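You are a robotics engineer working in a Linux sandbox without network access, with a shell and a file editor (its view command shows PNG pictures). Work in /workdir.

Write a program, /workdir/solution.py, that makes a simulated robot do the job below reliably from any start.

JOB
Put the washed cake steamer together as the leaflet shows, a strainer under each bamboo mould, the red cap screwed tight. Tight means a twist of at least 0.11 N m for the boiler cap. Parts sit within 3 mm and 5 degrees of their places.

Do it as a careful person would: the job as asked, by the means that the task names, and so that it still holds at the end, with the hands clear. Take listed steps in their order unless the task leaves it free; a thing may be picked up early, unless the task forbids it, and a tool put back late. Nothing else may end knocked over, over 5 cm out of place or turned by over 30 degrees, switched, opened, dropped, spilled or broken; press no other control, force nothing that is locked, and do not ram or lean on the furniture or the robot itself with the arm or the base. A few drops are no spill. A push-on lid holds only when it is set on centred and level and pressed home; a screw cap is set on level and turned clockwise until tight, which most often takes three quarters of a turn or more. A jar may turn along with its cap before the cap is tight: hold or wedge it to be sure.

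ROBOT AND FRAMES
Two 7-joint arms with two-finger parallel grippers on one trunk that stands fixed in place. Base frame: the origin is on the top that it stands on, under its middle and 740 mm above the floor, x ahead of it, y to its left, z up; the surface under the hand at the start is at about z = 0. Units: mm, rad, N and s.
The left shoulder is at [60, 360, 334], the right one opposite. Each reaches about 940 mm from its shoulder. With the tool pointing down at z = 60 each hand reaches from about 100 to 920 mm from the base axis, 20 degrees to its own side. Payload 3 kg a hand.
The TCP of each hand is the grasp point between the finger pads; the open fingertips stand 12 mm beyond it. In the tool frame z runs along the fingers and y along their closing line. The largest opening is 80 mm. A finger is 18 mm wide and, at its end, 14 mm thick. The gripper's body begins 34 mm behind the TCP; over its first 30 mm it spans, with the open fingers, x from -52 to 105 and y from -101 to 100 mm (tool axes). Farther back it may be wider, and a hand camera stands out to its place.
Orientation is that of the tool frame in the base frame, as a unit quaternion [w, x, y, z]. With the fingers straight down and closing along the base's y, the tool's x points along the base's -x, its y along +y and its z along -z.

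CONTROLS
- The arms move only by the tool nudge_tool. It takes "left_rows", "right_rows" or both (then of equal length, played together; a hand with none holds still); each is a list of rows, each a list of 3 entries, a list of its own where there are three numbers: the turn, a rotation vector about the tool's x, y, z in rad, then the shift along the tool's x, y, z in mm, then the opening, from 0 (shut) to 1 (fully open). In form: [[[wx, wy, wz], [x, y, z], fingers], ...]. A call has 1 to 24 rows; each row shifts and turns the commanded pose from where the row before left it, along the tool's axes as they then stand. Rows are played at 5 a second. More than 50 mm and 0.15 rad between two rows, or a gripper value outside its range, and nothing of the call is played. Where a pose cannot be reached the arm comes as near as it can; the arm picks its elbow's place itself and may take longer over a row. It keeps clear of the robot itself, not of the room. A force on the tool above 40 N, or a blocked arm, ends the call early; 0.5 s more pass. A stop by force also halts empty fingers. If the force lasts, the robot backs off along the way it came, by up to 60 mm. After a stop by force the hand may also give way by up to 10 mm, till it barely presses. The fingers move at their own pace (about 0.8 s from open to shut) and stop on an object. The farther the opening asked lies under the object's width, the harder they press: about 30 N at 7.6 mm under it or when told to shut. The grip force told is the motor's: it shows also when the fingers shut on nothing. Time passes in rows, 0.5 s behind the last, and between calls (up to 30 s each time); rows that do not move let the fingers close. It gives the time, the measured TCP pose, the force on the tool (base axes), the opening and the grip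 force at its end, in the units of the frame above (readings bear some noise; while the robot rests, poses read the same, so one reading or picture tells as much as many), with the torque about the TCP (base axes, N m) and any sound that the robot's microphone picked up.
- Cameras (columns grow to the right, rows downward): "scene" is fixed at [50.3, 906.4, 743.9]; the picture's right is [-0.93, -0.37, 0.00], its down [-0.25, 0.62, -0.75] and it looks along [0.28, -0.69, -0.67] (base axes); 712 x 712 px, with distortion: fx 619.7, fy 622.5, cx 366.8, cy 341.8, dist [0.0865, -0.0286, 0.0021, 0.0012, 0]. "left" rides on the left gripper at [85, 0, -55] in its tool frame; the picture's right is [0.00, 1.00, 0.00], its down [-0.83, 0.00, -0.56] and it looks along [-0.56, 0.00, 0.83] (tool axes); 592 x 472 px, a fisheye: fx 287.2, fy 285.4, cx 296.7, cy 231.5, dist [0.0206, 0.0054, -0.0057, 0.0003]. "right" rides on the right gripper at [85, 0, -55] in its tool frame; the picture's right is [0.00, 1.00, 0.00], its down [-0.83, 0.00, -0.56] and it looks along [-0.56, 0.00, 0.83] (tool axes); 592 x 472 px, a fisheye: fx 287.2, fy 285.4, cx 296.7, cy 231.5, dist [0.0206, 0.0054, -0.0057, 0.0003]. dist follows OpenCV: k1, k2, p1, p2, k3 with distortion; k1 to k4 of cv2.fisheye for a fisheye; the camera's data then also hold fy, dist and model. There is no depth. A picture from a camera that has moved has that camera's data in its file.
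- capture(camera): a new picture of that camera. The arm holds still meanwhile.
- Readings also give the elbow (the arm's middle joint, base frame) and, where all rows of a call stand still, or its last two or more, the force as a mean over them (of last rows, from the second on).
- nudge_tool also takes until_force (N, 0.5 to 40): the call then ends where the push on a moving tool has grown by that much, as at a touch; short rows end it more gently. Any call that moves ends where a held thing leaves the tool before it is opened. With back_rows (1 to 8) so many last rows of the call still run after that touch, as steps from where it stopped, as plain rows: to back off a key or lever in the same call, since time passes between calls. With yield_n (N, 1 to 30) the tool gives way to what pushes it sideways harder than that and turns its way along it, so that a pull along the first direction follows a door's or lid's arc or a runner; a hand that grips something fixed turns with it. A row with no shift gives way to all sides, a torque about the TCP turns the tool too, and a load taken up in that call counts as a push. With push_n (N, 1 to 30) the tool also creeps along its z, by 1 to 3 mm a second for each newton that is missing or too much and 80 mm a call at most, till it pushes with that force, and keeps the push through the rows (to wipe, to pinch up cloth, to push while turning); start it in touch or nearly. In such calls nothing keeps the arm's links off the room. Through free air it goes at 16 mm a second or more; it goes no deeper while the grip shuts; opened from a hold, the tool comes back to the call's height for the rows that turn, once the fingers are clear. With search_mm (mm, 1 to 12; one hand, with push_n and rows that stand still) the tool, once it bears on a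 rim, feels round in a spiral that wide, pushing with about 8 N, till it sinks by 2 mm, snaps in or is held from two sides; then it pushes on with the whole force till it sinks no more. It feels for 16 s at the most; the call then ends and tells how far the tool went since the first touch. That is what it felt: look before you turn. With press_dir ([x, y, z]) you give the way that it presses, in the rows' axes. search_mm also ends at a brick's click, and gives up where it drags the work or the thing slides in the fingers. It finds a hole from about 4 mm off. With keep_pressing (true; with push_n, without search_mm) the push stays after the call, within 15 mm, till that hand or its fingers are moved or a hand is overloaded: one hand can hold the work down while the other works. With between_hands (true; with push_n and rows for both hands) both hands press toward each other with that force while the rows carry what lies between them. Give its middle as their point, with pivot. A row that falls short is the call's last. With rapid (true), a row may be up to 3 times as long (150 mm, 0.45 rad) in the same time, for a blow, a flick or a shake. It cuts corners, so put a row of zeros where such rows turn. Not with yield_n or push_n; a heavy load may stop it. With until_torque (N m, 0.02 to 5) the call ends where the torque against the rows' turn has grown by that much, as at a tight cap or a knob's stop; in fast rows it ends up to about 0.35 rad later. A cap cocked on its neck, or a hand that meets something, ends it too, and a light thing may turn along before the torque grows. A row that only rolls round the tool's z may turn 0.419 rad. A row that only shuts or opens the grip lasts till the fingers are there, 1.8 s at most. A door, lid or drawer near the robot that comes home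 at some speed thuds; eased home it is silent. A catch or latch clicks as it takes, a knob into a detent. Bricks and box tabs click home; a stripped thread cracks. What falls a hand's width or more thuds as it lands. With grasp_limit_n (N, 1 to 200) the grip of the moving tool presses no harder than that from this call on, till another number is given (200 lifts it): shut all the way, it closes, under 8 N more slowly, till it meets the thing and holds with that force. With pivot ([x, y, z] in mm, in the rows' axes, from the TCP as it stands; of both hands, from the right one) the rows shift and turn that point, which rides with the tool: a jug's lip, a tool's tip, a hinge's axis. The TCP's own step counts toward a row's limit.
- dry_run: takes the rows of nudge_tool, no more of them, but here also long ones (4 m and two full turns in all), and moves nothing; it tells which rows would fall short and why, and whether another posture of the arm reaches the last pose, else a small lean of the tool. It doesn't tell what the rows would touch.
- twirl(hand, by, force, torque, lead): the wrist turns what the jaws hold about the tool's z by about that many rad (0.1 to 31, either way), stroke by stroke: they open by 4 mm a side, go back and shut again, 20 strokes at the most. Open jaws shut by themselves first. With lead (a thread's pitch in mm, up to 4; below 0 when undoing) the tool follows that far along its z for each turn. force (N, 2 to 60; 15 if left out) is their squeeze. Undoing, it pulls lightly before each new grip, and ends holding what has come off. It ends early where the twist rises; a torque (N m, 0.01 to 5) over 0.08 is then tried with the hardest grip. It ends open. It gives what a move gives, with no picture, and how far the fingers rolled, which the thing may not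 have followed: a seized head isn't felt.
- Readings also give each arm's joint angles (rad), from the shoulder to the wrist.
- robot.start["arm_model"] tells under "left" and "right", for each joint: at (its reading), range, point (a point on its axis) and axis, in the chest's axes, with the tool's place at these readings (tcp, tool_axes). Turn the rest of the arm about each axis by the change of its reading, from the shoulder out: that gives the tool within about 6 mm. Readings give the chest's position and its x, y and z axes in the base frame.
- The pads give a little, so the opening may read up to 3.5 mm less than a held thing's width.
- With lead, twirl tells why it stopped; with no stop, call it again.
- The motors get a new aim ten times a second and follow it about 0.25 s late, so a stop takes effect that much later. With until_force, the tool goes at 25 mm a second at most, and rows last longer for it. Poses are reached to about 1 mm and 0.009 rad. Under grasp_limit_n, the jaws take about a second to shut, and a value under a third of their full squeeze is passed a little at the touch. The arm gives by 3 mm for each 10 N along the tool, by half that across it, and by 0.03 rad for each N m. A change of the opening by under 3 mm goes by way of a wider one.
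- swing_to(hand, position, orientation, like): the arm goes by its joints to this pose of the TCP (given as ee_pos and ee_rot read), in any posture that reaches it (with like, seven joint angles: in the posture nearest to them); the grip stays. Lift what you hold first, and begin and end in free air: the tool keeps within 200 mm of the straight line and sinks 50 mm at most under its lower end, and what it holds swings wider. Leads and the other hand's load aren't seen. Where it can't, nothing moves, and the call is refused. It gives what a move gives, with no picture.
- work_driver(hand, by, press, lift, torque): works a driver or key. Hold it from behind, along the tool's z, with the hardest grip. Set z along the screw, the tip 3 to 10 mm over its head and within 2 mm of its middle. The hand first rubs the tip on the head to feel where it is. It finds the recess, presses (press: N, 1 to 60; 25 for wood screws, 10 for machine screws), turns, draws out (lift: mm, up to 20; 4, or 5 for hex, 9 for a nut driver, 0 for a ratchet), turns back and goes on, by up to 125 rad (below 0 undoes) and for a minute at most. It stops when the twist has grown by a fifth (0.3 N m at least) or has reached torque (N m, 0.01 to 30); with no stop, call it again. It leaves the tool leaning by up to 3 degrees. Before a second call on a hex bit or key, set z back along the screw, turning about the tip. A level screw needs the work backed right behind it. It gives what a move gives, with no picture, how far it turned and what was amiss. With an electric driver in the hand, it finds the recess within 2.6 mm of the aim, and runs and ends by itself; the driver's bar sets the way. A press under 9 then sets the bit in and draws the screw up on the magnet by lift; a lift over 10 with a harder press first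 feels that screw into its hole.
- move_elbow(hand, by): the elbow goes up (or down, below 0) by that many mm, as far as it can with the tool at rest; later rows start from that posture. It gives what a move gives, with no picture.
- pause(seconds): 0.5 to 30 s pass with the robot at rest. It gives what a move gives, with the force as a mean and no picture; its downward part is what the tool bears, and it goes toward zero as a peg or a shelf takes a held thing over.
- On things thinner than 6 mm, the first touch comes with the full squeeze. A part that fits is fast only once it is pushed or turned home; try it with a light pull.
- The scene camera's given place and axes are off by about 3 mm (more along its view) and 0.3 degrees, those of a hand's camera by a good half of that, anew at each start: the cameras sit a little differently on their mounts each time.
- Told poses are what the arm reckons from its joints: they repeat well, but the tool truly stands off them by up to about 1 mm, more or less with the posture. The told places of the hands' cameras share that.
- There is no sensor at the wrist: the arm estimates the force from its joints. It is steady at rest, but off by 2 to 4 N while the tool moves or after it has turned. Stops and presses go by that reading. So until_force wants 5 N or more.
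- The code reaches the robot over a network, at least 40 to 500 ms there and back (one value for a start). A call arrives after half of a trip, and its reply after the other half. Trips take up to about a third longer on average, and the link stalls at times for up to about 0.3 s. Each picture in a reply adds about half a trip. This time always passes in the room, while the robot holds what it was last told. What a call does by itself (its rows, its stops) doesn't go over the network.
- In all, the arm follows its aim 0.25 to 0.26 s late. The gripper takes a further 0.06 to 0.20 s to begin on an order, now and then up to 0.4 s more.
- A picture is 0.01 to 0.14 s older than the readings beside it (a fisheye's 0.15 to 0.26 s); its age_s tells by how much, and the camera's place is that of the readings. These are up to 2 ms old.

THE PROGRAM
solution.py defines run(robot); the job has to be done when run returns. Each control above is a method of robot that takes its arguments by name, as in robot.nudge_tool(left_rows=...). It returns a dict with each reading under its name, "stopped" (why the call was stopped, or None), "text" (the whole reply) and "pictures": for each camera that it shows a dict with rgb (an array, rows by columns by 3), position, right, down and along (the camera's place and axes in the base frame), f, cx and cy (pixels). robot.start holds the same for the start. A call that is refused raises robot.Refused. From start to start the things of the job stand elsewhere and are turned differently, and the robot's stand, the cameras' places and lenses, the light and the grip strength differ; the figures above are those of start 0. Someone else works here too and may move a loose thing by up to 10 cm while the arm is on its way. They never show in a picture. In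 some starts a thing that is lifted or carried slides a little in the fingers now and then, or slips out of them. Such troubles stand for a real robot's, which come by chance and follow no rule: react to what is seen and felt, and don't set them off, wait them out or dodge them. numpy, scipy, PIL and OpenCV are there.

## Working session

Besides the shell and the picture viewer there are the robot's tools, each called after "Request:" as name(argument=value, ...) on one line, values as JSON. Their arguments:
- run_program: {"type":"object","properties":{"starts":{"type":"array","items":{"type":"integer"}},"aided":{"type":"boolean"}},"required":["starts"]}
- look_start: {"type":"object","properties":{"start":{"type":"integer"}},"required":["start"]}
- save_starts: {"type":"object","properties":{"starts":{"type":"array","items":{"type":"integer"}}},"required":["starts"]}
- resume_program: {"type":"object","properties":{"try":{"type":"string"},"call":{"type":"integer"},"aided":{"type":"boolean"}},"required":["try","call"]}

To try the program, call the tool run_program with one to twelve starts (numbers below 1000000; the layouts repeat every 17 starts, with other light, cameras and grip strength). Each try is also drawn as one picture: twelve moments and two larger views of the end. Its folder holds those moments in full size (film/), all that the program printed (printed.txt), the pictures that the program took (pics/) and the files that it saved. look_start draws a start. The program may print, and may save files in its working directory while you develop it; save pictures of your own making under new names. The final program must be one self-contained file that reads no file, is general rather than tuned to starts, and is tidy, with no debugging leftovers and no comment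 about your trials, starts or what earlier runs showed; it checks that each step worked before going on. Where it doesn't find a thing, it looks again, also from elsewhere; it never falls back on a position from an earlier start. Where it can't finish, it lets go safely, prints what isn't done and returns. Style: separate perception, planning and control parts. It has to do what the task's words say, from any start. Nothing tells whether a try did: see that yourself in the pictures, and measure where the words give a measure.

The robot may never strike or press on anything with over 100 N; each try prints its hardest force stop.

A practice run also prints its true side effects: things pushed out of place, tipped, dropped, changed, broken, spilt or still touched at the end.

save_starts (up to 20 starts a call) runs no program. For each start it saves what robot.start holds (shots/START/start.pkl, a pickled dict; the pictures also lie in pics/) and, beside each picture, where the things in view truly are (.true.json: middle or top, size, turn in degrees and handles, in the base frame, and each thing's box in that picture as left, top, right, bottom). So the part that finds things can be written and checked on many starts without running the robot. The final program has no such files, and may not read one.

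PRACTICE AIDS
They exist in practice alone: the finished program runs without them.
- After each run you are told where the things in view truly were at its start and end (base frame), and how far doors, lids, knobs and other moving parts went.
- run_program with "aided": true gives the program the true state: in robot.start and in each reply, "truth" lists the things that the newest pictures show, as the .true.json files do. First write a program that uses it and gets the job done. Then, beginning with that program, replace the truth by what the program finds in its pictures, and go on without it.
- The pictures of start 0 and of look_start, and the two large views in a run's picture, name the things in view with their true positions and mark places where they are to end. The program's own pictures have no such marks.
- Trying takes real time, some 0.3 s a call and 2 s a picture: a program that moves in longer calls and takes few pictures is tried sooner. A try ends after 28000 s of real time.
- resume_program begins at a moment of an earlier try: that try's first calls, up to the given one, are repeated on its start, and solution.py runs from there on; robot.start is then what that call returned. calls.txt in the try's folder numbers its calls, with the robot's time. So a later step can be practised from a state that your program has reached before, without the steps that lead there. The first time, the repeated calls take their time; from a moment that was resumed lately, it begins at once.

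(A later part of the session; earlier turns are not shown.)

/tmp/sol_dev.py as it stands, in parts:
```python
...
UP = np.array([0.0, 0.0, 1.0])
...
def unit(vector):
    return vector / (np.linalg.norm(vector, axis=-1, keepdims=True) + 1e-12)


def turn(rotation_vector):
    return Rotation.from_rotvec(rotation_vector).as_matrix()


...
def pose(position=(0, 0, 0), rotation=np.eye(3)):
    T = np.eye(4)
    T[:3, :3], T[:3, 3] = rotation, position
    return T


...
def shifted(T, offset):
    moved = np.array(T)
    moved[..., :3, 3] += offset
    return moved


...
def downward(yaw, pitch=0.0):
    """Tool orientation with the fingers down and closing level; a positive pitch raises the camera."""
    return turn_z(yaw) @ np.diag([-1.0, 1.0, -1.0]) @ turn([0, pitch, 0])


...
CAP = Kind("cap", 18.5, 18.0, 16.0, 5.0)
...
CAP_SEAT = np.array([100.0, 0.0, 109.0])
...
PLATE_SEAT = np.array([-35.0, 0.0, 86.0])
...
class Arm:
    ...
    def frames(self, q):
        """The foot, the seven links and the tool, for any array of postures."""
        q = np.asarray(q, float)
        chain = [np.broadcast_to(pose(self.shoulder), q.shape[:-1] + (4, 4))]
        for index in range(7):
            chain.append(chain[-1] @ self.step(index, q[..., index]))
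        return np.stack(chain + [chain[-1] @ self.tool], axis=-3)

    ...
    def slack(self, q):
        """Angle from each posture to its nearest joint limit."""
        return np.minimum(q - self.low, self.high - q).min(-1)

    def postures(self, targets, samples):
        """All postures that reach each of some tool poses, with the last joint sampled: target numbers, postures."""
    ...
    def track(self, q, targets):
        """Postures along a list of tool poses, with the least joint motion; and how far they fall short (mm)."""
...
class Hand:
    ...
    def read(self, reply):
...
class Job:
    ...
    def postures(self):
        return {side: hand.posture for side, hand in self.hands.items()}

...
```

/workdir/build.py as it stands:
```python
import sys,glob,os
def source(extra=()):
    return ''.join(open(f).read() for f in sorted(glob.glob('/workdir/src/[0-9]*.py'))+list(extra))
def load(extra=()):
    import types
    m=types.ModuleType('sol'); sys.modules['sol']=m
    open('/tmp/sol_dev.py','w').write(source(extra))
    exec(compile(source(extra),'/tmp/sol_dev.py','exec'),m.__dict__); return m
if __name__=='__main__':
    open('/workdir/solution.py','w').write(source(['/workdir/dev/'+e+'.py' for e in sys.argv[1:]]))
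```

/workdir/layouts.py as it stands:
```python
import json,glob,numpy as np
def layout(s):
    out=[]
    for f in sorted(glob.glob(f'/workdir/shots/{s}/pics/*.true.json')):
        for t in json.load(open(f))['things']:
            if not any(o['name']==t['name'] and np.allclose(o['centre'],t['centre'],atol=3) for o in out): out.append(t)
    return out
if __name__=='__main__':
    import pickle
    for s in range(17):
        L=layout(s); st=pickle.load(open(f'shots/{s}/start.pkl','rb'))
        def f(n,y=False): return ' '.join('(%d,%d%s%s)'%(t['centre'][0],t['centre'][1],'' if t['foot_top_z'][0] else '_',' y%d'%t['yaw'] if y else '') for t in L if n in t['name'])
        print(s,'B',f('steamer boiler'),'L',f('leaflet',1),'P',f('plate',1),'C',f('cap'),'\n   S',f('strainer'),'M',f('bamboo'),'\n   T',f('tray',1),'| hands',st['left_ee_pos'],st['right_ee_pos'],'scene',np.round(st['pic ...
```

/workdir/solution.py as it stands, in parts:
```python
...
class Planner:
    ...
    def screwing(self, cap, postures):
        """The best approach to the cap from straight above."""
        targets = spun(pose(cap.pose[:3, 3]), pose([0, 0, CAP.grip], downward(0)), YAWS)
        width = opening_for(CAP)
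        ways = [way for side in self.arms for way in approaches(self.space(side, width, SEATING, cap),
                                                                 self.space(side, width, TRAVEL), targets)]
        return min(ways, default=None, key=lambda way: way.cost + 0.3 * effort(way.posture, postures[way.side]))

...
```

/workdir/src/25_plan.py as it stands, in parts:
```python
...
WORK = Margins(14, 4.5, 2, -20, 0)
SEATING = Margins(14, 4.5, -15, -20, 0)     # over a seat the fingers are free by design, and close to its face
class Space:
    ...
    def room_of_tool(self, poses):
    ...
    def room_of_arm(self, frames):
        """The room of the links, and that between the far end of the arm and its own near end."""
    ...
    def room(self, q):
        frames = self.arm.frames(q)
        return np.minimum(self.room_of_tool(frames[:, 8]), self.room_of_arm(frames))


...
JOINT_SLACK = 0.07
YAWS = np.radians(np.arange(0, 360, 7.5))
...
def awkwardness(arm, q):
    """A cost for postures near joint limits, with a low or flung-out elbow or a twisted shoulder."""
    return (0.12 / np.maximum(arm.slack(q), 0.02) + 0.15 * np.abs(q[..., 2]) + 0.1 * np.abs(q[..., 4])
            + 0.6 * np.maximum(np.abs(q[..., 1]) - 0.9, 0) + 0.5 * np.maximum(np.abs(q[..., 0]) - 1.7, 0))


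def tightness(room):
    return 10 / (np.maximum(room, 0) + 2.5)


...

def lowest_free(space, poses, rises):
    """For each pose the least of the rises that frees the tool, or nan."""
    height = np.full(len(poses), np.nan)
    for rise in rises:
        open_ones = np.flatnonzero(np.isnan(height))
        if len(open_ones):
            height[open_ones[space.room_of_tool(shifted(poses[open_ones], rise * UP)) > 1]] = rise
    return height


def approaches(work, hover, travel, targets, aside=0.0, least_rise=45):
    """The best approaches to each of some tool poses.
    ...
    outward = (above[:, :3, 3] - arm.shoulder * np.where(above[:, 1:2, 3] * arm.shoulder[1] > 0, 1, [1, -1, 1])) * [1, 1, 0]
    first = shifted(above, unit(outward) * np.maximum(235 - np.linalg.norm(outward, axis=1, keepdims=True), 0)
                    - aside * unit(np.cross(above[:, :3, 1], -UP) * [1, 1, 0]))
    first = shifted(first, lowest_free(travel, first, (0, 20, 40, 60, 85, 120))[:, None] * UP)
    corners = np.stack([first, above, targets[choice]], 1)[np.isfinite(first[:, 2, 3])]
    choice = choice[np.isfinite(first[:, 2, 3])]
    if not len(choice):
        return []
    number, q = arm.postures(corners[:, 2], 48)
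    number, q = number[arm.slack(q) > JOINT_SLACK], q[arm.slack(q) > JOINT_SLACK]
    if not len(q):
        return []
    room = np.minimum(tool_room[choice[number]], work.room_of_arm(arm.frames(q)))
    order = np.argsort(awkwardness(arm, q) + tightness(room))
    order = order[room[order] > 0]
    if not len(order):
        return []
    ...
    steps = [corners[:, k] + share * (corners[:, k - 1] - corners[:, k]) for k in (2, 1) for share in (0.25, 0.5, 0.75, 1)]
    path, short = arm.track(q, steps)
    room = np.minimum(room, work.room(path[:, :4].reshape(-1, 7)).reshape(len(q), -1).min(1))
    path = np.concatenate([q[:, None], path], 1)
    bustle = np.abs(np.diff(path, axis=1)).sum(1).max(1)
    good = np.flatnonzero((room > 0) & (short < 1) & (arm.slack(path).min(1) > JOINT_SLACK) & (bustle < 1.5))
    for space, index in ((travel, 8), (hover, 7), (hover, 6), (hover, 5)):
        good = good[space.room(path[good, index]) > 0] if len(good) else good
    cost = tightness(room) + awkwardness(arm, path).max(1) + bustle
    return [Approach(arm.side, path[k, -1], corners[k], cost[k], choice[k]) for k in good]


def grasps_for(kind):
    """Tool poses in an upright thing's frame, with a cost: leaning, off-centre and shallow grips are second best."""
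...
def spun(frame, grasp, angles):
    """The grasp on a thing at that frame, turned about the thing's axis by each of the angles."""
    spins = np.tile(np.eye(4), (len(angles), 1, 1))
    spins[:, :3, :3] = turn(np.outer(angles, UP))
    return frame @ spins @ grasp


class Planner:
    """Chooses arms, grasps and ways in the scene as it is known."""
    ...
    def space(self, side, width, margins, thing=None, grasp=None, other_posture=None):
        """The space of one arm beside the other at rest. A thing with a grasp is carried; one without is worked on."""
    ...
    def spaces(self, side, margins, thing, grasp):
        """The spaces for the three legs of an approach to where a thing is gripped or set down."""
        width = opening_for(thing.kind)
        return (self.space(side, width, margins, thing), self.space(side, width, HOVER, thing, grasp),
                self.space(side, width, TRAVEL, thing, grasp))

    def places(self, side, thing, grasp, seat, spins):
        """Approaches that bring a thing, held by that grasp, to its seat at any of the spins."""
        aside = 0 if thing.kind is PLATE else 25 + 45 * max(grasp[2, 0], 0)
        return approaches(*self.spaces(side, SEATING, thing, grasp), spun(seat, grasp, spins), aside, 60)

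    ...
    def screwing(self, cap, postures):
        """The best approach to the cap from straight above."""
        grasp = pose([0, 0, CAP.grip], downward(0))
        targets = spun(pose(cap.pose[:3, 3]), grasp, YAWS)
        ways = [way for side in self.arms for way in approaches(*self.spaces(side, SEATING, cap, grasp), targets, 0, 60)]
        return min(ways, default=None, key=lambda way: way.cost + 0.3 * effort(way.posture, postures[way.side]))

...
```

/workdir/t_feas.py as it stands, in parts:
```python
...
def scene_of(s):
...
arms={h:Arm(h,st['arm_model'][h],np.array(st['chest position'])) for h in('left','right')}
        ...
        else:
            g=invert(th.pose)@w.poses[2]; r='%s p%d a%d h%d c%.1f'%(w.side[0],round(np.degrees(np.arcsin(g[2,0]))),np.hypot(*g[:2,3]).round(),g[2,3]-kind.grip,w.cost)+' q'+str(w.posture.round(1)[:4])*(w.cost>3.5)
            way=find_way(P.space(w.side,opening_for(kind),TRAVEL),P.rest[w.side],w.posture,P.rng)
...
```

```bash
cd /workdir && sed -i "s/+' q'+str(w.posture.round(1)\[:4\])\*(w.cost>3.5)/+(' q'+str(w.posture.round(1)[:4]) if w.cost>3.5 else '')/" t_feas.py
export OMP_NUM_THREADS=1 OPENBLAS_NUM_THREADS=1; (timeout 550 python3 t_feas.py 0 1 2 3 4 5 6 7 8 > /tmp/f1.txt 2>&1 &  timeout 550 python3 t_feas.py 9 10 11 12 13 14 15 16 > /tmp/f2.txt 2>&1; wait); cat /tmp/f1.txt /tmp/f2.txt | sed 's/ p0 a0 h0//g; s/ \[0+0\]//g'
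```

```text
0 17s c(178,-85) l c1.4 w2/1 | n(415,401) l p10 a0 h0 c1.1 w1/1 [1+0] | s(195,354) r p-29 a5 h0 c1.7 w2/1 [1+0] | s(222,593) l p24 a0 h0 c1.3 w1/1 [6+0] | s(363,208) r p-16 a5 h0 c1.6 w2/2 [1+0] | m(486,-223) r c0.9 w1/2 [1+0] | m(348,-402) l p8 a0 h0 c1.2 w2/1 [1+0] | m(273,-397) l p16 a0 h0 c1.1 w3/1 [2+0] | m(246,-196) l c0.7 w2/2
1 16s c(485,-55) l c1.2 w1/1 | n(406,365) r p10 a0 h0 c0.9 w2/1 [1+0] | s(205,404) r p39 a5 h0 c2.3 w2/1 [4+0] | s(166,125) r c1.0 w2/2 [1+0] | s(139,21) l c1.9 w2/1 [1+0] | s(491,137) l p16 a0 h0 c1.6 w1/1 [1+0] | m(242,-303) l p24 a0 h0 c0.8 w2/1 [2+0] | m(389,-435) r p16 a0 h0 c1.3 w2/1 [1+0] | m(489,72) l c0.9 w1/2 | m(305,-414) l p-8 a0 h0 c1.2 w2/1 [2+0]
2 12s c(201,-175) l p-16 a0 h0 c1.5 w2/2 | n(409,249) r c0.7 w2/1 [1+0] | s(228,209) r c0.7 w2/1 [1+0] | s(149,-24) r c2.2 w2/2 [1+0] | s(154,35) r p8 a0 h0 c1.4 w2/1 [2+0] | m(447,-533) r c1.0 w1/2 | m(385,-438) r p8 a0 h0 c1.4 w1/1 [2+0] | m(144,-100) l p8 a0 h0 c1.1 w2/2 [1+0] | m(238,-417) l p32 a0 h0 c1.3 w2/1 [2+0]
3 12s c(407,-422) r c2.5 w1/1 [1+0] | n(348,392) r p10 a0 h0 c1.0 w2/1 [1+0] | s(180,117) r c1.0 w2/1 | s(268,285) r c0.9 w2/1 [1+0] | s(450,228) r c0.8 w2/1 | s(280,560) l p24 a0 h0 c1.2 w1/2 [5+0] | m(346,-200) l c0.8 w2/2 | m(493,-387) r c1.0 w1/1 | m(169,-43) l c1.3 w2/1 | m(303,-345) l c1.1 w2/1
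4 21s c(327,-268) l c0.7 w2/1 | n(376,348) r c0.9 w2/1 [1+0] | s(300,206) r p-16 a5 h0 c1.8 w2/2 [1+0] | s(216,349) r p-23 a0 h0 c1.4 w2/1 [2+0] | s(175,413) l p51 a5 h4 c3.5 w2/5 [1+8] | s(189,-57) l c1.6 w2/2 | m(282,-437) l p32 a0 h0 c1.1 w2/1 [3+0] | m(395,-383) l p8 a0 h0 c1.0 w2/1 [2+0] | m(379,-177) l c1.0 w2/2 | m(199,-234) l c1.4 w2/2
5 11s c(309,-319) l c1.1 w2/1 | n(411,352) r c1.1 w2/1 [1+0] | s(189,464) l p51 a0 h3 c3.1 w1/1 [4+0] | s(203,368) r p-29 a0 h0 c2.1 w2/1 [1+0] | s(212,262) r c1.1 w2/2 | s(154,6) l c1.6 w2/2 [1+0] | m(475,4) r c1.5 w1/2 | m(467,-412) r c1.1 w1/1 | m(323,-228) l c0.7 w2/2 | m(204,-257) l p-8 a0 h0 c1.0 w2/2 [1+0]
6 17s c(202,-247) l c1.4 w2/1 | n(420,345) r c1.0 w2/1 [1+0] | s(316,552) l p16 a0 h0 c1.4 w1/1 [4+0] | s(152,115) r c1.2 w3/2 [1+0] | s(196,372) r p-29 a5 h0 c2.3 w2/1 [2+0] | s(282,397) r p16 a0 h0 c1.1 w2/1 [3+0] | m(491,-33) r c0.9 w1/2 | m(275,-355) l p16 a0 h0 c0.9 w2/1 [1+0] | m(460,-269) l c0.7 w2/1 | m(384,-382) l p8 a0 h0 c0.9 w2/1 [1+0]
7 14s c(470,-240) l p32 a0 h0 c1.7 w2/2 [1+0] | n(420,145) l c1.0 w1/1 [1+0] | s(115,143) r c1.3 w2/2 [2+0] | s(297,136) r c0.8 w2/1 [1+0] | s(217,46) l c1.8 w2/1 [2+0] | s(506,-107) l c1.5 w1/1 | m(311,-509) r p24 a0 h0 c1.2 w1/2 [5+0] | m(445,-417) r c1.2 w1/1 | m(139,-165) l p8 a0 h0 c0.9 w2/2 [1+0] | m(416,-642) r c0.9 w1/1
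8 11s c(254,-203) l c0.7 w2/1 | n(420,345) r c1.0 w2/1 [1+0] | s(308,426) r p16 a0 h0 c1.3 w2/3 [4+0] | s(255,338) r p-8 a0 h0 c1.1 w2/1 [1+0] | s(486,84) l c1.3 w1/2 | m(479,-293) r c1.0 w1/2 [1+0] | m(483,-414) r c1.0 w1/1 | m(323,-311) l c0.7 w2/1 | m(319,-416) l p8 a0 h0 c1.3 w2/1 [1+0]
9 13s c(160,-113) l c1.2 w2/2 | n(420,245) r c0.7 w2/1 [1+0] | s(240,110) r c2.0 w2/1 | s(95,-17) NONE [4+0] | s(499,-98) l c1.5 w1/1 | s(176,-32) l c1.4 w2/2 | m(210,-279) l c1.6 w2/2 [1+0] | m(473,-425) r c1.0 w1/1 | m(474,-174) l c1.3 w1/2 | m(332,-485) r p24 a0 h0 c1.1 w1/1 [4+0]
10 10s c(246,-409) l p32 a0 h0 c1.8 w2/1 [2+0] | n(418,309) r c0.8 w2/1 [1+0] | s(129,180) r p8 a0 h0 c1.1 w2/1 [1+0] | s(413,427) l p8 a0 h0 c1.2 w1/1 [1+0] | s(240,261) r c0.9 w2/2 | m(232,-191) l c0.7 w2/1 | m(451,-422) r c1.1 w1/1 | m(496,-63) l c0.9 w1/2 | m(199,-273) l p-8 a0 h0 c1.3 w2/2
11 26s c(353,-644) r p32 a0 h0 c2.0 w3/2 [3+0] | n(412,140) l c1.0 w1/2 | s(344,3) r p24 a0 h0 c2.6 w1/1 [1+0] | s(244,350) r p-8 a0 h0 c1.6 w2/1 [2+0] | s(117,-173) l p8 a0 h0 c1.1 w2/1 [1+0] | s(226,186) r c0.7 w2/1 [1+0] | m(404,-442) r p8 a0 h0 c1.2 w1/2 [2+0] | m(433,-640) r c0.9 w1/1 | m(248,-446) l p39 a0 h0 c1.2 w2/2 [5+0] | m(196,-564) r p39 a0 h0 c1.2 w1/1 [7+0]
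12 11s c(194,-451) r p46 a5 h0 c2.4 w1/1 [2+0] | n(412,193) r c0.7 w2/1 [1+0] | s(128,155) r p8 a0 h0 c0.9 w2/1 [1+0] | s(423,66) l c0.9 w1/1 | s(203,-193) l p-16 a0 h0 c1.6 w2/2 [1+0] | s(124,-104) l c1.2 w4/2 | m(427,-385) r p8 a0 h0 c1.1 w1/2 [1+0] | m(410,-515) r c1.2 w1/1 | m(333,-386) l c1.1 w3/1 | m(219,-365) l p-23 a0 h0 c1.8 w2/3 [1+0]
13 22s c(150,-99) l p8 a0 h0 c1.0 w2/2 [1+0] | n(403,180) r c0.7 w2/1 [1+0] | s(232,359) r p32 a0 h0 c1.2 w2/1 [2+0] | s(494,28) l c2.0 w1/1 | s(217,-105) l p39 a0 h0 c1.3 w2/2 [1+0] | s(317,11) l p-16 a0 h0 c2.1 w2/2 [2+0] | m(392,-588) r c1.1 w1/2 [1+0] | m(476,-290) l c1.3 w2/1 | m(258,-441) l p32 a0 h0 c1.2 w3/2 [5+0] | m(211,-580) r p24 a0 h0 c1.5 w1/1 [6+0]
14 15s c(422,-407) r c2.3 w1/1 [1+0] | n(414,369) r p10 a0 h0 c1.0 w2/1 [1+0] | s(226,442) l p39 a0 h0 c2.2 w1/1 [5+0] | s(214,384) r p39 a0 h0 c1.5 w2/1 [2+0] | s(195,242) r c1.8 w2/2 | m(497,-193) r c0.9 w1/2 [1+0] | m(236,-370) l p32 a0 h0 c0.9 w2/1 [2+0] | m(406,-275) l c0.7 w2/1 | m(497,-407) r c0.9 w1/1
15 10s c(204,-275) l p-8 a0 h0 c1.3 w2/1 | n(410,337) r c0.9 w2/1 [1+0] | s(241,225) r c0.9 w2/1 | s(278,360) r p8 a0 h0 c1.2 w2/1 [1+0] | s(221,401) r p32 a0 h0 c1.5 w2/2 [3+0] | s(156,130) r c1.3 w2/2 [1+0] | m(482,32) r c1.1 w1/2 | m(318,-371) l c1.0 w3/1 | m(390,-210) l c0.7 w2/2 | m(478,-271) l c0.8 w2/1
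16 15s c(136,-489) NONE [1+0] | n(420,145) l c1.0 w1/1 | s(386,282) r c1.8 w2/1 | s(176,-233) l p8 a0 h0 c2.2 w2/2 | s(121,245) r p-29 a5 h3 c2.1 w2/2 [1+0] | s(171,-143) l c0.9 w2/2 | m(189,-555) r p39 a0 h0 c1.3 w1/2 [7+0] | m(463,-467) r c1.0 w1/1 | m(480,-292) l c1.1 w2/2 | m(375,-572) r c1.2 w1/1 [1+0]
```

```bash
cd /workdir && cat > t_why.py <<'EOF'
from t_feas import *
s,x,y=map(int,sys.argv[1:4])
sc=scene_of(s); P=Planner(sc,arms)
th=min(sc.things,key=lambda t:np.hypot(t.pose[0,3]-x,t.pose[1,3]-y))
plate=sc.boiler@pose(PLATE_SEAT)
seat=sc.boiler@pose(CAP_SEAT) if th.kind is CAP else plate@pose([58,42,13])
for g,c in grasps_for(th.kind):
    for side in arms:
        work,hover,travel=P.spaces(side,WORK,th,g)
        T=spun(th.pose,g,YAWS); r=work.room_of_tool(T); ok=r>0
        if not ok.any(): continue
        rise=lowest_free(hover,T[ok],45+np.array([0,20,45,70,100,140]))
        n,q=arms[side].postures(T[ok],48); sl=arms[side].slack(q)>JOINT_SLACK
        ra=work.room_of_arm(arms[side].frames(q[sl])) if sl.any() else np.array([-99])
        ap=approaches(work,hover,travel,T)
        if ra.max()>-5: print(side,'p%d'%round(np.degrees(np.arcsin(g[2,0]))),g[:3,3].round(),'tool ok',ok.sum(),'max %.1f'%r.max(),'rise ok',np.isfinite(rise).sum(),'q',len(q),sl.sum(),'arm room %.0f'%ra.max(),(ra>0).sum(),'appr',len(ap), 'places',len(ap) and len(P.places(side,th,g,seat,YAWS[::2])))
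EOF
export OMP_NUM_THREADS=1 OPENBLAS_NUM_THREADS=1; python3 t_why.py 9 95 -17 | head -30; echo; python3 t_why.py 16 136 -489 | head -30
```

```text
left p32 [ 0.  0. 17.] tool ok 1 max 1.5 rise ok 1 q 69 55 arm room 15 38 appr 0 places 0
right p32 [ 0.  0. 17.] tool ok 1 max 1.5 rise ok 1 q 23 23 arm room 17 17 appr 0 places 0
left p39 [ 0.  0. 17.] tool ok 6 max 2.3 rise ok 6 q 231 212 arm room 25 127 appr 0 places 0
right p39 [ 0.  0. 17.] tool ok 6 max 2.3 rise ok 6 q 208 183 arm room 25 94 appr 0 places 0
left p24 [ 5.  0. 17.] tool ok 1 max 0.3 rise ok 1 q 83 75 arm room 13 61 appr 0 places 0
right p24 [ 5.  0. 17.] tool ok 1 max 0.3 rise ok 1 q 25 22 arm room 16 11 appr 0 places 0
left p46 [ 0.  0. 17.] tool ok 10 max 3.1 rise ok 10 q 356 319 arm room 25 186 appr 0 places 0
right p46 [ 0.  0. 17.] tool ok 10 max 3.1 rise ok 10 q 359 316 arm room 25 178 appr 0 places 0
left p32 [ 0.  0. 21.] tool ok 2 max 2.8 rise ok 2 q 116 95 arm room 25 53 appr 0 places 0
right p32 [ 0.  0. 21.] tool ok 2 max 2.8 rise ok 2 q 48 43 arm room 25 35 appr 0 places 0
left p32 [-5.  0. 17.] tool ok 1 max 1.9 rise ok 1 q 77 62 arm room 16 33 appr 0 places 0
right p32 [-5.  0. 17.] tool ok 1 max 1.9 rise ok 1 q 23 22 arm room 18 18 appr 0 places 0
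left p32 [ 5.  0. 17.] tool ok 2 max 0.6 rise ok 2 q 127 105 arm room 19 76 appr 0 places 0
right p32 [ 5.  0. 17.] tool ok 2 max 0.6 rise ok 2 q 45 45 arm room 21 33 appr 0 places 0
left p39 [ 0.  0. 21.] tool ok 17 max 4.7 rise ok 17 q 522 463 arm room 25 318 appr 0 places 0
right p39 [ 0.  0. 21.] tool ok 17 max 4.7 rise ok 17 q 605 528 arm room 25 322 appr 0 places 0
left p39 [-5.  0. 17.] tool ok 4 max 2.5 rise ok 4 q 182 167 arm room 25 99 appr 0 places 0
right p39 [-5.  0. 17.] tool ok 4 max 2.5 rise ok 4 q 114 105 arm room 25 63 appr 0 places 0
left p39 [ 5.  0. 17.] tool ok 6 max 1.6 rise ok 6 q 205 189 arm room 25 117 appr 0 places 0
right p39 [ 5.  0. 17.] tool ok 6 max 1.6 rise ok 6 q 246 212 arm room 25 108 appr 0 places 0
left p24 [ 5.  0. 21.] tool ok 1 max 0.7 rise ok 1 q 81 71 arm room 15 59 appr 0 places 0
right p24 [ 5.  0. 21.] tool ok 1 max 0.7 rise ok 1 q 25 22 arm room 18 11 appr 0 places 0
left p46 [ 0.  0. 21.] tool ok 10 max 7.1 rise ok 10 q 351 316 arm room 25 184 appr 0 places 0
right p46 [ 0.  0. 21.] tool ok 10 max 7.1 rise ok 10 q 360 317 arm room 25 178 appr 0 places 0
left p46 [-5.  0. 17.] tool ok 10 max 3.1 rise ok 10 q 357 320 arm room 25 185 appr 0 places 0
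right p46 [-5.  0. 17.] tool ok 10 max 3.1 rise ok 10 q 359 316 arm room 25 173 appr 0 places 0
left p46 [ 5.  0. 17.] tool ok 12 max 3.1 rise ok 12 q 421 377 arm room 25 205 appr 0 places 0
right p46 [ 5.  0. 17.] tool ok 12 max 3.1 rise ok 12 q 417 356 arm room 25 188 appr 0 places 0
left p51 [ 0.  0. 21.] tool ok 12 max 1.2 rise ok 12 q 428 376 arm room 25 153 appr 0 places 0
right p51 [ 0.  0. 21.] tool ok 12 max 1.2 rise ok 12 q 421 357 arm room 25 155 appr 0 places 0

right p-8 [ 0.  0. 16.] tool ok 1 max 0.2 rise ok 1 q 31 20 arm room 16 20 appr 0 places 0
right p-16 [ 0.  0. 16.] tool ok 2 max 2.8 rise ok 2 q 73 64 arm room 12 60 appr 0 places 0
right p-8 [ 0.  0. 20.] tool ok 1 max 0.3 rise ok 1 q 31 21 arm room 16 21 appr 0 places 0
right p-8 [-5.  0. 16.] tool ok 1 max 4.8 rise ok 1 q 31 22 arm room 15 22 appr 0 places 0
right p-16 [ 0.  0. 20.] tool ok 3 max 5.2 rise ok 3 q 111 91 arm room 18 85 appr 0 places 0
right p-16 [ 5.  0. 16.] tool ok 3 max 2.1 rise ok 3 q 113 98 arm room 16 90 appr 0 places 0
right p-8 [-5.  0. 20.] tool ok 1 max 4.8 rise ok 1 q 32 24 arm room 15 23 appr 0 places 0
right p-16 [-5.  0. 20.] tool ok 1 max 1.6 rise ok 1 q 30 24 arm room 14 22 appr 0 places 0
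right p-16 [ 5.  0. 20.] tool ok 3 max 2.2 rise ok 3 q 109 96 arm room 19 86 appr 0 places 0
```

```bash
cd /workdir && python3 - <<'EOF'
s=open('src/25_plan.py').read()
a=s.index('def lowest_free'); b=s.index("    number, q = arm.postures(corners[:, 2], 48)")
s=s[:a]+'''def first_free(space, poses, directions, distances):
    """Each pose shifted along its direction by the least of the distances that frees the tool; nan if none does."""
    freed = np.full_like(poses, np.nan)
    for distance in distances:
        waiting = np.flatnonzero(np.isnan(freed[:, 0, 0]) & np.isfinite(poses[:, 0, 0]))
        if len(waiting):
            tried = shifted(poses, distance * directions)[waiting]
            free = space.room_of_tool(tried) > 1
            freed[waiting[free]] = tried[free]
    return freed


def away_from_posts(arm, poses):
    """The level shifts that bring tool poses to an easy distance from the stand and the arms' feet."""
    posts, easy = np.array([arm.shoulder, arm.shoulder * [1, -1, 1], np.zeros(3)]), np.array([235.0, 235.0, 170.0])
    outward = (poses[:, None, :3, 3] - posts) * [1, 1, 0]
    return (unit(outward) * np.maximum(easy - np.linalg.norm(outward, axis=2), 0)[..., None]).sum(1)


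def ways_in(hover, travel, targets, aside, seating):
    """The three poses of the approaches to tool poses, and the numbers of the targets that they belong to.

    Beside a post the last leg may slant, in the plane between the fingers. The first pose lies away from the posts,
    and by aside away from the camera's side.
    """
    ahead = unit(np.cross(targets[:, :3, 1], -UP) * [1, 1, 0])
    outward = (away_from_posts(hover.arm, targets) * ahead).sum(1)
    slanting = np.flatnonzero((np.abs(outward) > 35) & (not seating))
    slants = UP + np.sign(outward[slanting, None]) * ahead[slanting]
    for rise in (10, 22, 36) if len(slanting) else ():
        slants[hover.room_of_tool(shifted(targets[slanting], rise * np.nan_to_num(slants))) < -10] = np.nan
    slanting, slants = slanting[np.isfinite(slants[:, 0])], slants[np.isfinite(slants[:, 0])]
    number = np.append(np.arange(len(targets)), slanting)
    above = first_free(hover, targets[number], np.vstack([np.tile(UP, (len(targets), 1)), slants]),
                       (60 if seating else 45) + np.array([0, 20, 45, 70, 100, 140]))
    first = shifted(above, away_from_posts(hover.arm, above) - aside * ahead[number])
    first = first_free(travel, first, UP, (0, 20, 40, 60, 85, 120))
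    found = np.isfinite(first[:, 0, 0])
    return np.stack([first, above, targets[number]], 1)[found], number[found]


def approaches(work, hover, travel, targets, aside=0.0):
    """The best approaches to each of some tool poses."""
    arm = work.arm
    tool_room = work.room_of_tool(targets) if len(targets) else np.zeros(0)
    choice = np.flatnonzero(tool_room > 0)
    corners, number = ways_in(hover, travel, targets[choice], aside, work.margins is SEATING)
    choice = choice[number]
    if not len(choice):
        return []
'''+s[b:]
s=s.replace("spun(seat, grasp, spins), aside, 60)","spun(seat, grasp, spins), aside)").replace("targets, 0, 60)]","targets)]")
s=s.replace("    cost = tightness(room) + awkwardness(arm, path).max(1) + bustle\n","    slant = np.linalg.norm(unit(corners[:, 1, :3, 3] - corners[:, 2, :3, 3])[:, :2], axis=1)\n    cost = tightness(room) + awkwardness(arm, path).max(1) + bustle + 0.4 * slant\n")
open('src/25_plan.py','w').write(s)
t=open('t_why.py').read()
t=t.replace("rise=lowest_free(hover,T[ok],45+np.array([0,20,45,70,100,140]))","co,nu=ways_in(hover,travel,T[ok],0,False)").replace("np.isfinite(rise).sum()","len(nu)")
open('t_why.py','w').write(t)
EOF
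export OMP_NUM_THREADS=1 OPENBLAS_NUM_THREADS=1; python3 t_why.py 9 95 -17 | head -12; echo; python3 t_why.py 16 136 -489 | head -30; python3 t_why.py 4 175 413 | head -30
```

```text
left p32 [ 0.  0. 17.] tool ok 1 max 1.5 rise ok 2 q 69 55 arm room 15 38 appr 5 places 112
right p32 [ 0.  0. 17.] tool ok 1 max 1.5 rise ok 2 q 23 23 arm room 17 17 appr 5 places 110
left p39 [ 0.  0. 17.] tool ok 6 max 2.3 rise ok 12 q 231 212 arm room 25 127 appr 26 places 108
right p39 [ 0.  0. 17.] tool ok 6 max 2.3 rise ok 12 q 208 183 arm room 25 94 appr 20 places 103
left p24 [ 5.  0. 17.] tool ok 1 max 0.3 rise ok 2 q 83 75 arm room 13 61 appr 2 places 108
right p24 [ 5.  0. 17.] tool ok 1 max 0.3 rise ok 2 q 25 22 arm room 16 11 appr 3 places 119
left p46 [ 0.  0. 17.] tool ok 10 max 3.1 rise ok 20 q 356 319 arm room 25 186 appr 49 places 99
right p46 [ 0.  0. 17.] tool ok 10 max 3.1 rise ok 20 q 359 316 arm room 25 178 appr 34 places 83
left p32 [ 0.  0. 21.] tool ok 2 max 2.8 rise ok 4 q 116 95 arm room 25 53 appr 9 places 114
right p32 [ 0.  0. 21.] tool ok 2 max 2.8 rise ok 4 q 48 43 arm room 25 35 appr 11 places 108
left p32 [-5.  0. 17.] tool ok 1 max 1.9 rise ok 2 q 77 62 arm room 16 33 appr 6 places 111
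right p32 [-5.  0. 17.] tool ok 1 max 1.9 rise ok 2 q 23 22 arm room 18 18 appr 6 places 116

right p-8 [ 0.  0. 16.] tool ok 1 max 0.2 rise ok 1 q 31 20 arm room 16 20 appr 0 places 0
right p-16 [ 0.  0. 16.] tool ok 2 max 2.8 rise ok 2 q 73 64 arm room 12 60 appr 0 places 0
right p-8 [ 0.  0. 20.] tool ok 1 max 0.3 rise ok 1 q 31 21 arm room 16 21 appr 0 places 0
right p-8 [-5.  0. 16.] tool ok 1 max 4.8 rise ok 1 q 31 22 arm room 15 22 appr 0 places 0
right p-16 [ 0.  0. 20.] tool ok 3 max 5.2 rise ok 3 q 111 91 arm room 18 85 appr 0 places 0
right p-16 [ 5.  0. 16.] tool ok 3 max 2.1 rise ok 3 q 113 98 arm room 16 90 appr 0 places 0
right p-8 [-5.  0. 20.] tool ok 1 max 4.8 rise ok 1 q 32 24 arm room 15 23 appr 0 places 0
right p-16 [-5.  0. 20.] tool ok 1 max 1.6 rise ok 1 q 30 24 arm room 14 22 appr 0 places 0
right p-16 [ 5.  0. 20.] tool ok 3 max 2.2 rise ok 3 q 109 96 arm room 19 86 appr 0 places 0
left p51 [ 5.  0. 17.] tool ok 3 max 1.2 rise ok 3 q 90 83 arm room 25 83 appr 18 places 110
left p-29 [-5.  0. 21.] tool ok 4 max 1.7 rise ok 4 q 76 28 arm room 25 28 appr 0 places 0
left p51 [ 5.  0. 21.] tool ok 4 max 2.2 rise ok 4 q 120 115 arm room 25 115 appr 23 places 110
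```

```bash
cd /workdir && cat > t_why2.py <<'EOF'
from t_feas import *
np.set_printoptions(precision=2,suppress=True,linewidth=200)
sc=scene_of(16); P=Planner(sc,arms)
th=[t for t in sc.things if t.kind is CAP][0]
g=pose([0,0,20],downward(0,np.radians(-16))); arm=arms['right']
work,hover,travel=P.spaces('right',WORK,th,g)
T=spun(th.pose,g,YAWS); T=T[work.room_of_tool(T)>0]
co,nu=ways_in(hover,travel,T,0,False)
for c in co:
    print(c[:,:3,3],c[0,:3,0])
    n,q=arm.postures(c[2:],48); k=(arm.slack(q)>0.07)&(work.room(q)>0); q=q[k][::5]
    steps=[np.tile(c[k]+s*(c[k-1]-c[k]),(len(q),1,1)) for k in (2,1) for s in (.25,.5,.75,1)]
    path,short=arm.track(q,steps)
    for i in range(len(q)): print('  ',q[i],'short %.1f'%short[i],'slack',arm.slack(path[i]).min().round(2),'bustle',np.abs(np.diff(path[i],axis=0)).sum(0).max().round(2),work.room(path[i]).round(),travel.room(path[i,-1:]).round())
EOF
export OMP_NUM_THREADS=1 OPENBLAS_NUM_THREADS=1; python3 t_why2.py
```

```text
[[ 179.3  -562.41  150.  ]
 [ 136.   -489.     65.  ]
 [ 136.   -489.     20.  ]] [ 0.02 -0.96 -0.28]
   [-0.77  0.49 -0.68 -2.89 -1.96  3.51 -0.3 ] short 89.9 slack 0.0 bustle 0.82 [  4.   8.   8.   8.  16.   3. -14. -36.] [-40.]
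   [-1.15  0.45 -0.25 -2.77 -2.5   3.4   0.3 ] short 62.0 slack 0.0 bustle 0.56 [  4.   8.   8.   8.  16.   4. -20. -43.] [-47.]
   [-1.61  0.49  0.55 -2.75  2.64  3.39  1.77] short 64.9 slack 0.0 bustle 0.55 [  4.   8.   8.   8.  -6. -27. -47. -66.] [-70.]
   [-1.84  0.55  0.88 -2.86  2.13  3.45  2.38] short 90.9 slack 0.0 bustle 0.48 [  4.   8.   8.   8.  12. -11. -34. -57.] [-61.]
   [ 2.18 -0.46  2.66 -2.84 -2.19  3.44 -0.06] short 71.9 slack 0.0 bustle 0.75 [  4.   8.   8.   8.  16.   5. -15. -35.] [-39.]
   [ 1.45 -0.5  -2.46 -2.79  2.44  3.4   2.01] short 63.7 slack 0.0 bustle 0.51 [  4.   8.   8.   8.  -3. -23. -43. -62.] [-66.]
   [ 1.15 -0.63 -2.12 -2.91  1.88  3.55  2.62] short 107.0 slack 0.0 bustle 0.62 [  4.   8.   8.   8.  15.  -3. -29. -54.] [-58.]
[[ 179.3  -562.41  150.  ]
 [ 136.   -489.     65.  ]
 [ 136.   -489.     20.  ]] [ 0.14 -0.95 -0.28]
   [-0.72  0.5  -0.69 -2.87 -2.04  3.5  -0.3 ] short 91.6 slack 0.0 bustle 0.75 [  7.   7.   7.   7.  20.   3. -15. -35.] [-39.]
   [-1.06  0.46 -0.27 -2.76 -2.56  3.41  0.3 ] short 66.8 slack 0.0 bustle 0.49 [  7.   7.   7.   7.  20.  -1. -24. -44.] [-48.]
   [-1.56  0.49  0.56 -2.76  2.57  3.41  1.77] short 67.9 slack 0.0 bustle 0.51 [  7.   7.   7.   7.  -5. -24. -45. -65.] [-69.]
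   [-1.84  0.57  0.91 -2.87  2.04  3.5   2.38] short 101.6 slack 0.0 bustle 0.56 [  7.   7.   7.   7.  18.  -6. -31. -55.] [-59.]
   [ 2.25 -0.47  2.64 -2.82 -2.26  3.44 -0.06] short 75.3 slack 0.0 bustle 0.69 [  7.   7.   7.   7.  20.   4. -15. -40.] [-44.]
   [ 1.54 -0.5  -2.51 -2.77  2.47  3.42  1.89] short 66.7 slack 0.0 bustle 0.5 [  7.   7.   7.   7.  -2. -23. -42. -63.] [-67.]
   [ 1.21 -0.63 -2.15 -2.9   1.91  3.56  2.5 ] short 109.7 slack 0.0 bustle 0.63 [  7.   7.   7.   7.  19.  -1. -28. -53.] [-57.]
[[ 179.3  -562.41  150.  ]
 [ 136.   -489.     65.  ]
 [ 136.   -489.     20.  ]] [ 0.89 -0.35 -0.28]
   [-0.18  0.54 -0.89 -2.87 -2.13  3.42 -0.91] short 85.2 slack 0.0 bustle 0.5 [ 6.  6.  6.  6. 23. 23. 17. -3.] [-7.]
   [-0.39  0.49 -0.59 -2.76 -2.63  3.37 -0.3 ] short 57.6 slack 0.0 bustle 0.59 [  6.   6.   6.   6.  23.  16.  -2. -20.] [-24.]
   [-0.83  0.44  0.23 -2.8   2.42  3.38  1.28] short 57.6 slack 0.0 bustle 0.65 [  6.   6.   6.   6.  23.  20.  -3. -25.] [-29.]
   [-1.24  0.49  0.68 -2.93  1.87  3.51  1.89] short 86.0 slack 0.0 bustle 0.91 [  6.   6.   6.   6.  23.   4.  15. -12.] [-16.]
   [ 2.13 -0.44 -2.69 -2.87  2.11  3.42  1.64] short 67.9 slack 0.0 bustle 0.84 [  6.   6.   6.   6.  23.  16.   5. -20.] [-24.]
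```

```bash
cd /workdir && python3 - <<'EOF'
s=open('src/25_plan.py').read()
a=s.index("    first = shifted(above, away_from_posts(hover.arm, above)"); b=s.index("    first = first_free(travel")
s=s[:a]+'''    outward = away_from_posts(hover.arm, above)
    hemmed = np.flatnonzero(np.linalg.norm(np.nan_to_num(outward), axis=1) > 20)
    number, above, outward = (np.concatenate([values, more]) for values, more in (
        (number, number[hemmed]), (above, above[hemmed]), (outward, 0.15 * outward[hemmed])))
    first = shifted(above, outward - aside * ahead[number])
'''+s[b:]
open('src/25_plan.py','w').write(s)
EOF
export OMP_NUM_THREADS=1 OPENBLAS_NUM_THREADS=1;  python3 t_why.py 16 136 -489 | head -30; sed -i 's/pose(\[0,0,20\]/pose([0,0,20]/' t_why2.py; python3 t_why2.py | tail -26
```

```text
right p-8 [ 0.  0. 16.] tool ok 1 max 0.2 rise ok 2 q 31 20 arm room 16 20 appr 0 places 0
right p-16 [ 0.  0. 16.] tool ok 2 max 2.8 rise ok 4 q 73 64 arm room 12 60 appr 0 places 0
right p-8 [ 0.  0. 20.] tool ok 1 max 0.3 rise ok 2 q 31 21 arm room 16 21 appr 0 places 0
right p-8 [-5.  0. 16.] tool ok 1 max 4.8 rise ok 2 q 31 22 arm room 15 22 appr 0 places 0
right p-16 [ 0.  0. 20.] tool ok 3 max 5.2 rise ok 6 q 111 91 arm room 18 85 appr 0 places 0
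right p-16 [ 5.  0. 16.] tool ok 3 max 2.1 rise ok 6 q 113 98 arm room 16 90 appr 0 places 0
right p-8 [-5.  0. 20.] tool ok 1 max 4.8 rise ok 2 q 32 24 arm room 15 23 appr 0 places 0
right p-16 [-5.  0. 20.] tool ok 1 max 1.6 rise ok 2 q 30 24 arm room 14 22 appr 0 places 0
right p-16 [ 5.  0. 20.] tool ok 3 max 2.2 rise ok 6 q 109 96 arm room 19 86 appr 0 places 0
 [ 136.   -489.     20.  ]] [ 0.02 -0.96 -0.28]
   [-0.77  0.49 -0.68 -2.89 -1.96  3.51 -0.3 ] short 21.8 slack 0.0 bustle 0.72 [ 4.  8.  8.  8. 11. 14. 19. 23.] [1.]
   [-1.15  0.45 -0.25 -2.77 -2.5   3.4   0.3 ] short 14.9 slack 0.0 bustle 0.52 [ 4.  8.  8.  8. 11. 14. 18. 25.] [9.]
   [-1.61  0.49  0.55 -2.75  2.64  3.39  1.77] short 48.2 slack 0.0 bustle 0.72 [ 4.  8.  8.  8.  9.  4. -2. -7.] [-11.]
   [-1.84  0.55  0.88 -2.86  2.13  3.45  2.38] short 30.8 slack 0.0 bustle 0.62 [ 4.  8.  8.  8. 11. 14. 17. 11.] [1.]
   [ 2.18 -0.46  2.66 -2.84 -2.19  3.44 -0.06] short 8.7 slack 0.0 bustle 0.74 [ 4.  8.  8.  8. 11. 14. 18. 25.] [7.]
   [ 1.45 -0.5  -2.46 -2.79  2.44  3.4   2.01] short 8.6 slack 0.0 bustle 0.69 [ 4.  8.  8.  8. 11.  8.  4. -0.] [-4.]
   [ 1.15 -0.63 -2.12 -2.91  1.88  3.55  2.62] short 54.1 slack 0.0 bustle 0.51 [ 4.  8.  8.  8. 13. 20. 19. 18.] [-1.]
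[[ 142.5  -500.01  125.  ]
 [ 136.   -489.     65.  ]
 [ 136.   -489.     20.  ]] [ 0.14 -0.95 -0.28]
   [-0.72  0.5  -0.69 -2.87 -2.04  3.5  -0.3 ] short 23.1 slack 0.0 bustle 0.69 [ 7.  7.  7.  7. 10. 13. 18. 25.] [1.]
   [-1.06  0.46 -0.27 -2.76 -2.56  3.41  0.3 ] short 27.2 slack 0.0 bustle 0.47 [ 7.  7.  7.  7. 10. 13. 19. 23.] [8.]
   [-1.56  0.49  0.56 -2.76  2.57  3.41  1.77] short 42.9 slack 0.0 bustle 0.67 [ 7.  7.  7.  7. 10.  7.  1. -5.] [-9.]
   [-1.84  0.57  0.91 -2.87  2.04  3.5   2.38] short 43.1 slack 0.0 bustle 0.58 [ 7.  7.  7.  7. 10. 15. 22. 16.] [-1.]
   [ 2.25 -0.47  2.64 -2.82 -2.26  3.44 -0.06] short 19.2 slack 0.0 bustle 0.7 [ 7.  7.  7.  7. 10. 13. 17. 25.] [6.]
   [ 1.54 -0.5  -2.51 -2.77  2.47  3.42  1.89] short 22.3 slack 0.0 bustle 0.67 [ 7.  7.  7.  7. 10.  9.  5. -2.] [-6.]
   [ 1.21 -0.63 -2.15 -2.9   1.91  3.56  2.5 ] short 54.4 slack 0.0 bustle 0.52 [ 7.  7.  7.  7. 12. 19. 22. 20.] [-2.]
[[ 142.5  -500.01  125.  ]
 [ 136.   -489.     65.  ]
 [ 136.   -489.     20.  ]] [ 0.89 -0.35 -0.28]
   [-0.18  0.54 -0.89 -2.87 -2.13  3.42 -0.91] short 27.2 slack 0.0 bustle 0.63 [ 6.  6.  6.  6.  9. 11. 14. 14.] [2.]
   [-0.39  0.49 -0.59 -2.76 -2.63  3.37 -0.3 ] short 40.2 slack 0.0 bustle 0.77 [ 6.  6.  6.  6.  9. 15. 19. 19.] [6.]
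   [-0.83  0.44  0.23 -2.8   2.42  3.38  1.28] short 0.9 slack 0.0 bustle 0.59 [ 6.  6.  6.  6.  9. 11. 14. 17.] [6.]
   [-1.24  0.49  0.68 -2.93  1.87  3.51  1.89] short 18.1 slack 0.0 bustle 0.8 [ 6.  6.  6.  6.  9. 11. 16. 20.] [2.]
   [ 2.13 -0.44 -2.69 -2.87  2.11  3.42  1.64] short 1.8 slack 0.0 bustle 0.81 [ 6.  6.  6.  6.  9. 11. 14. 18.] [7.]
```

```bash
cd /workdir && python3 - <<'EOF'
s=open('src/25_plan.py').read()
a=s.index("    outward = away_from_posts(hover.arm, above)\n"); b=s.index("    first = first_free(travel")
s=s[:a]+'''    first = shifted(above, away_from_posts(hover.arm, above) - aside * ahead[number])
    if not seating:
        first[:, :3, :3] = first[:, :3, :3] @ turn(np.outer(-np.arcsin(np.minimum(targets[number, 2, 0], 0)), [0, 1, 0]))
'''+s[b:]
s=s.replace('''The first pose lies away from the posts,
    and by aside away from the camera's side.''','''The first pose lies away from the posts,
    and by aside away from the camera's side; before a grip its camera is not dipped yet.''')
open('src/25_plan.py','w').write(s)
EOF
export OMP_NUM_THREADS=1 OPENBLAS_NUM_THREADS=1;  python3 t_why.py 16 136 -489 | head -30;  python3 t_why.py 4 175 413 | head -30; python3 t_why2.py | tail -22
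```

```text
right p-8 [ 0.  0. 16.] tool ok 1 max 0.2 rise ok 1 q 31 20 arm room 16 20 appr 0 places 0
right p-16 [ 0.  0. 16.] tool ok 2 max 2.8 rise ok 2 q 73 64 arm room 12 60 appr 0 places 0
right p-8 [ 0.  0. 20.] tool ok 1 max 0.3 rise ok 1 q 31 21 arm room 16 21 appr 0 places 0
right p-8 [-5.  0. 16.] tool ok 1 max 4.8 rise ok 1 q 31 22 arm room 15 22 appr 0 places 0
right p-16 [ 0.  0. 20.] tool ok 3 max 5.2 rise ok 3 q 111 91 arm room 18 85 appr 0 places 0
right p-16 [ 5.  0. 16.] tool ok 3 max 2.1 rise ok 3 q 113 98 arm room 16 90 appr 0 places 0
right p-8 [-5.  0. 20.] tool ok 1 max 4.8 rise ok 1 q 32 24 arm room 15 23 appr 0 places 0
right p-16 [-5.  0. 20.] tool ok 1 max 1.6 rise ok 1 q 30 24 arm room 14 22 appr 0 places 0
right p-16 [ 5.  0. 20.] tool ok 3 max 2.2 rise ok 3 q 109 96 arm room 19 86 appr 0 places 0
left p51 [ 5.  0. 17.] tool ok 3 max 1.2 rise ok 3 q 90 83 arm room 25 83 appr 18 places 110
left p-29 [-5.  0. 21.] tool ok 4 max 1.7 rise ok 4 q 76 28 arm room 25 28 appr 0 places 0
left p51 [ 5.  0. 21.] tool ok 4 max 2.2 rise ok 4 q 120 115 arm room 25 115 appr 23 places 110
   [-1.84  0.55  0.88 -2.86  2.13  3.45  2.38] short 0.7 slack 0.0 bustle 0.91 [ 4.  8.  8.  8. 16. 15. 12.  8.] [4.]
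   [ 2.18 -0.46  2.66 -2.84 -2.19  3.44 -0.06] short 121.7 slack 0.0 bustle 1.36 [ 4.  8.  8.  8. 16. 14.  7.  3.] [-1.]
   [ 1.45 -0.5  -2.46 -2.79  2.44  3.4   2.01] short 36.3 slack 0.0 bustle 1.28 [ 4.  8.  8.  8.  9.  1. -9. -9.] [-13.]
   [ 1.15 -0.63 -2.12 -2.91  1.88  3.55  2.62] short 33.0 slack 0.0 bustle 0.75 [ 4.  8.  8.  8. 16. 14. 25. 24.] [16.]
[[ 179.3  -562.41  150.  ]
 [ 136.   -489.     65.  ]
 [ 136.   -489.     20.  ]] [ 0.15 -0.99 -0.  ]
   [-0.72  0.5  -0.69 -2.87 -2.04  3.5  -0.3 ] short 0.1 slack 0.05 bustle 1.43 [ 7.  7.  7.  7. 20. 16. 25. 12.] [8.]
   [-1.06  0.46 -0.27 -2.76 -2.56  3.41  0.3 ] short 117.9 slack 0.0 bustle 0.89 [ 7.  7.  7.  7. 20. 17. 12.  4.] [0.]
   [-1.56  0.49  0.56 -2.76  2.57  3.41  1.77] short 157.3 slack 0.0 bustle 0.81 [  7.   7.   7.   7.   7.  -3. -19. -36.] [-40.]
   [-1.84  0.57  0.91 -2.87  2.04  3.5   2.38] short 12.7 slack 0.0 bustle 0.87 [ 7.  7.  7.  7. 20. 16. 20. 15.] [11.]
   [ 2.25 -0.47  2.64 -2.82 -2.26  3.44 -0.06] short 122.1 slack 0.0 bustle 1.24 [ 7.  7.  7.  7. 20. 15.  6.  3.] [-1.]
   [ 1.54 -0.5  -2.51 -2.77  2.47  3.42  1.89] short 60.0 slack 0.0 bustle 1.32 [  7.   7.   7.   7.   9.   1. -14. -13.] [-17.]
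   [ 1.21 -0.63 -2.15 -2.9   1.91  3.56  2.5 ] short 29.2 slack 0.0 bustle 0.78 [ 7.  7.  7.  7. 20. 15. 25. 22.] [17.]
[[ 179.3  -562.41  150.  ]
 [ 136.   -489.     65.  ]
 [ 136.   -489.     20.  ]] [ 0.93 -0.37 -0.  ]
   [-0.18  0.54 -0.89 -2.87 -2.13  3.42 -0.91] short 2.3 slack 0.0 bustle 0.88 [ 6.  6.  6.  6. 21. 21. 25. 22.] [18.]
   [-0.39  0.49 -0.59 -2.76 -2.63  3.37 -0.3 ] short 83.9 slack 0.0 bustle 1.45 [ 6.  6.  6.  6. 22. 14. 18.  5.] [1.]
   [-0.83  0.44  0.23 -2.8   2.42  3.38  1.28] short 115.9 slack 0.0 bustle 1.16 [  6.   6.   6.   6.  21.  21.  -6. -29.] [-33.]
   [-1.24  0.49  0.68 -2.93  1.87  3.51  1.89] short 0.3 slack 0.02 bustle 1.52 [ 6.  6.  6.  6. 21. 21. 13. -5.] [-9.]
   [ 2.13 -0.44 -2.69 -2.87  2.11  3.42  1.64] short 146.9 slack 0.0 bustle 1.56 [  6.   6.   6.   6.  21.  21.  -5. -34.] [-38.]
```

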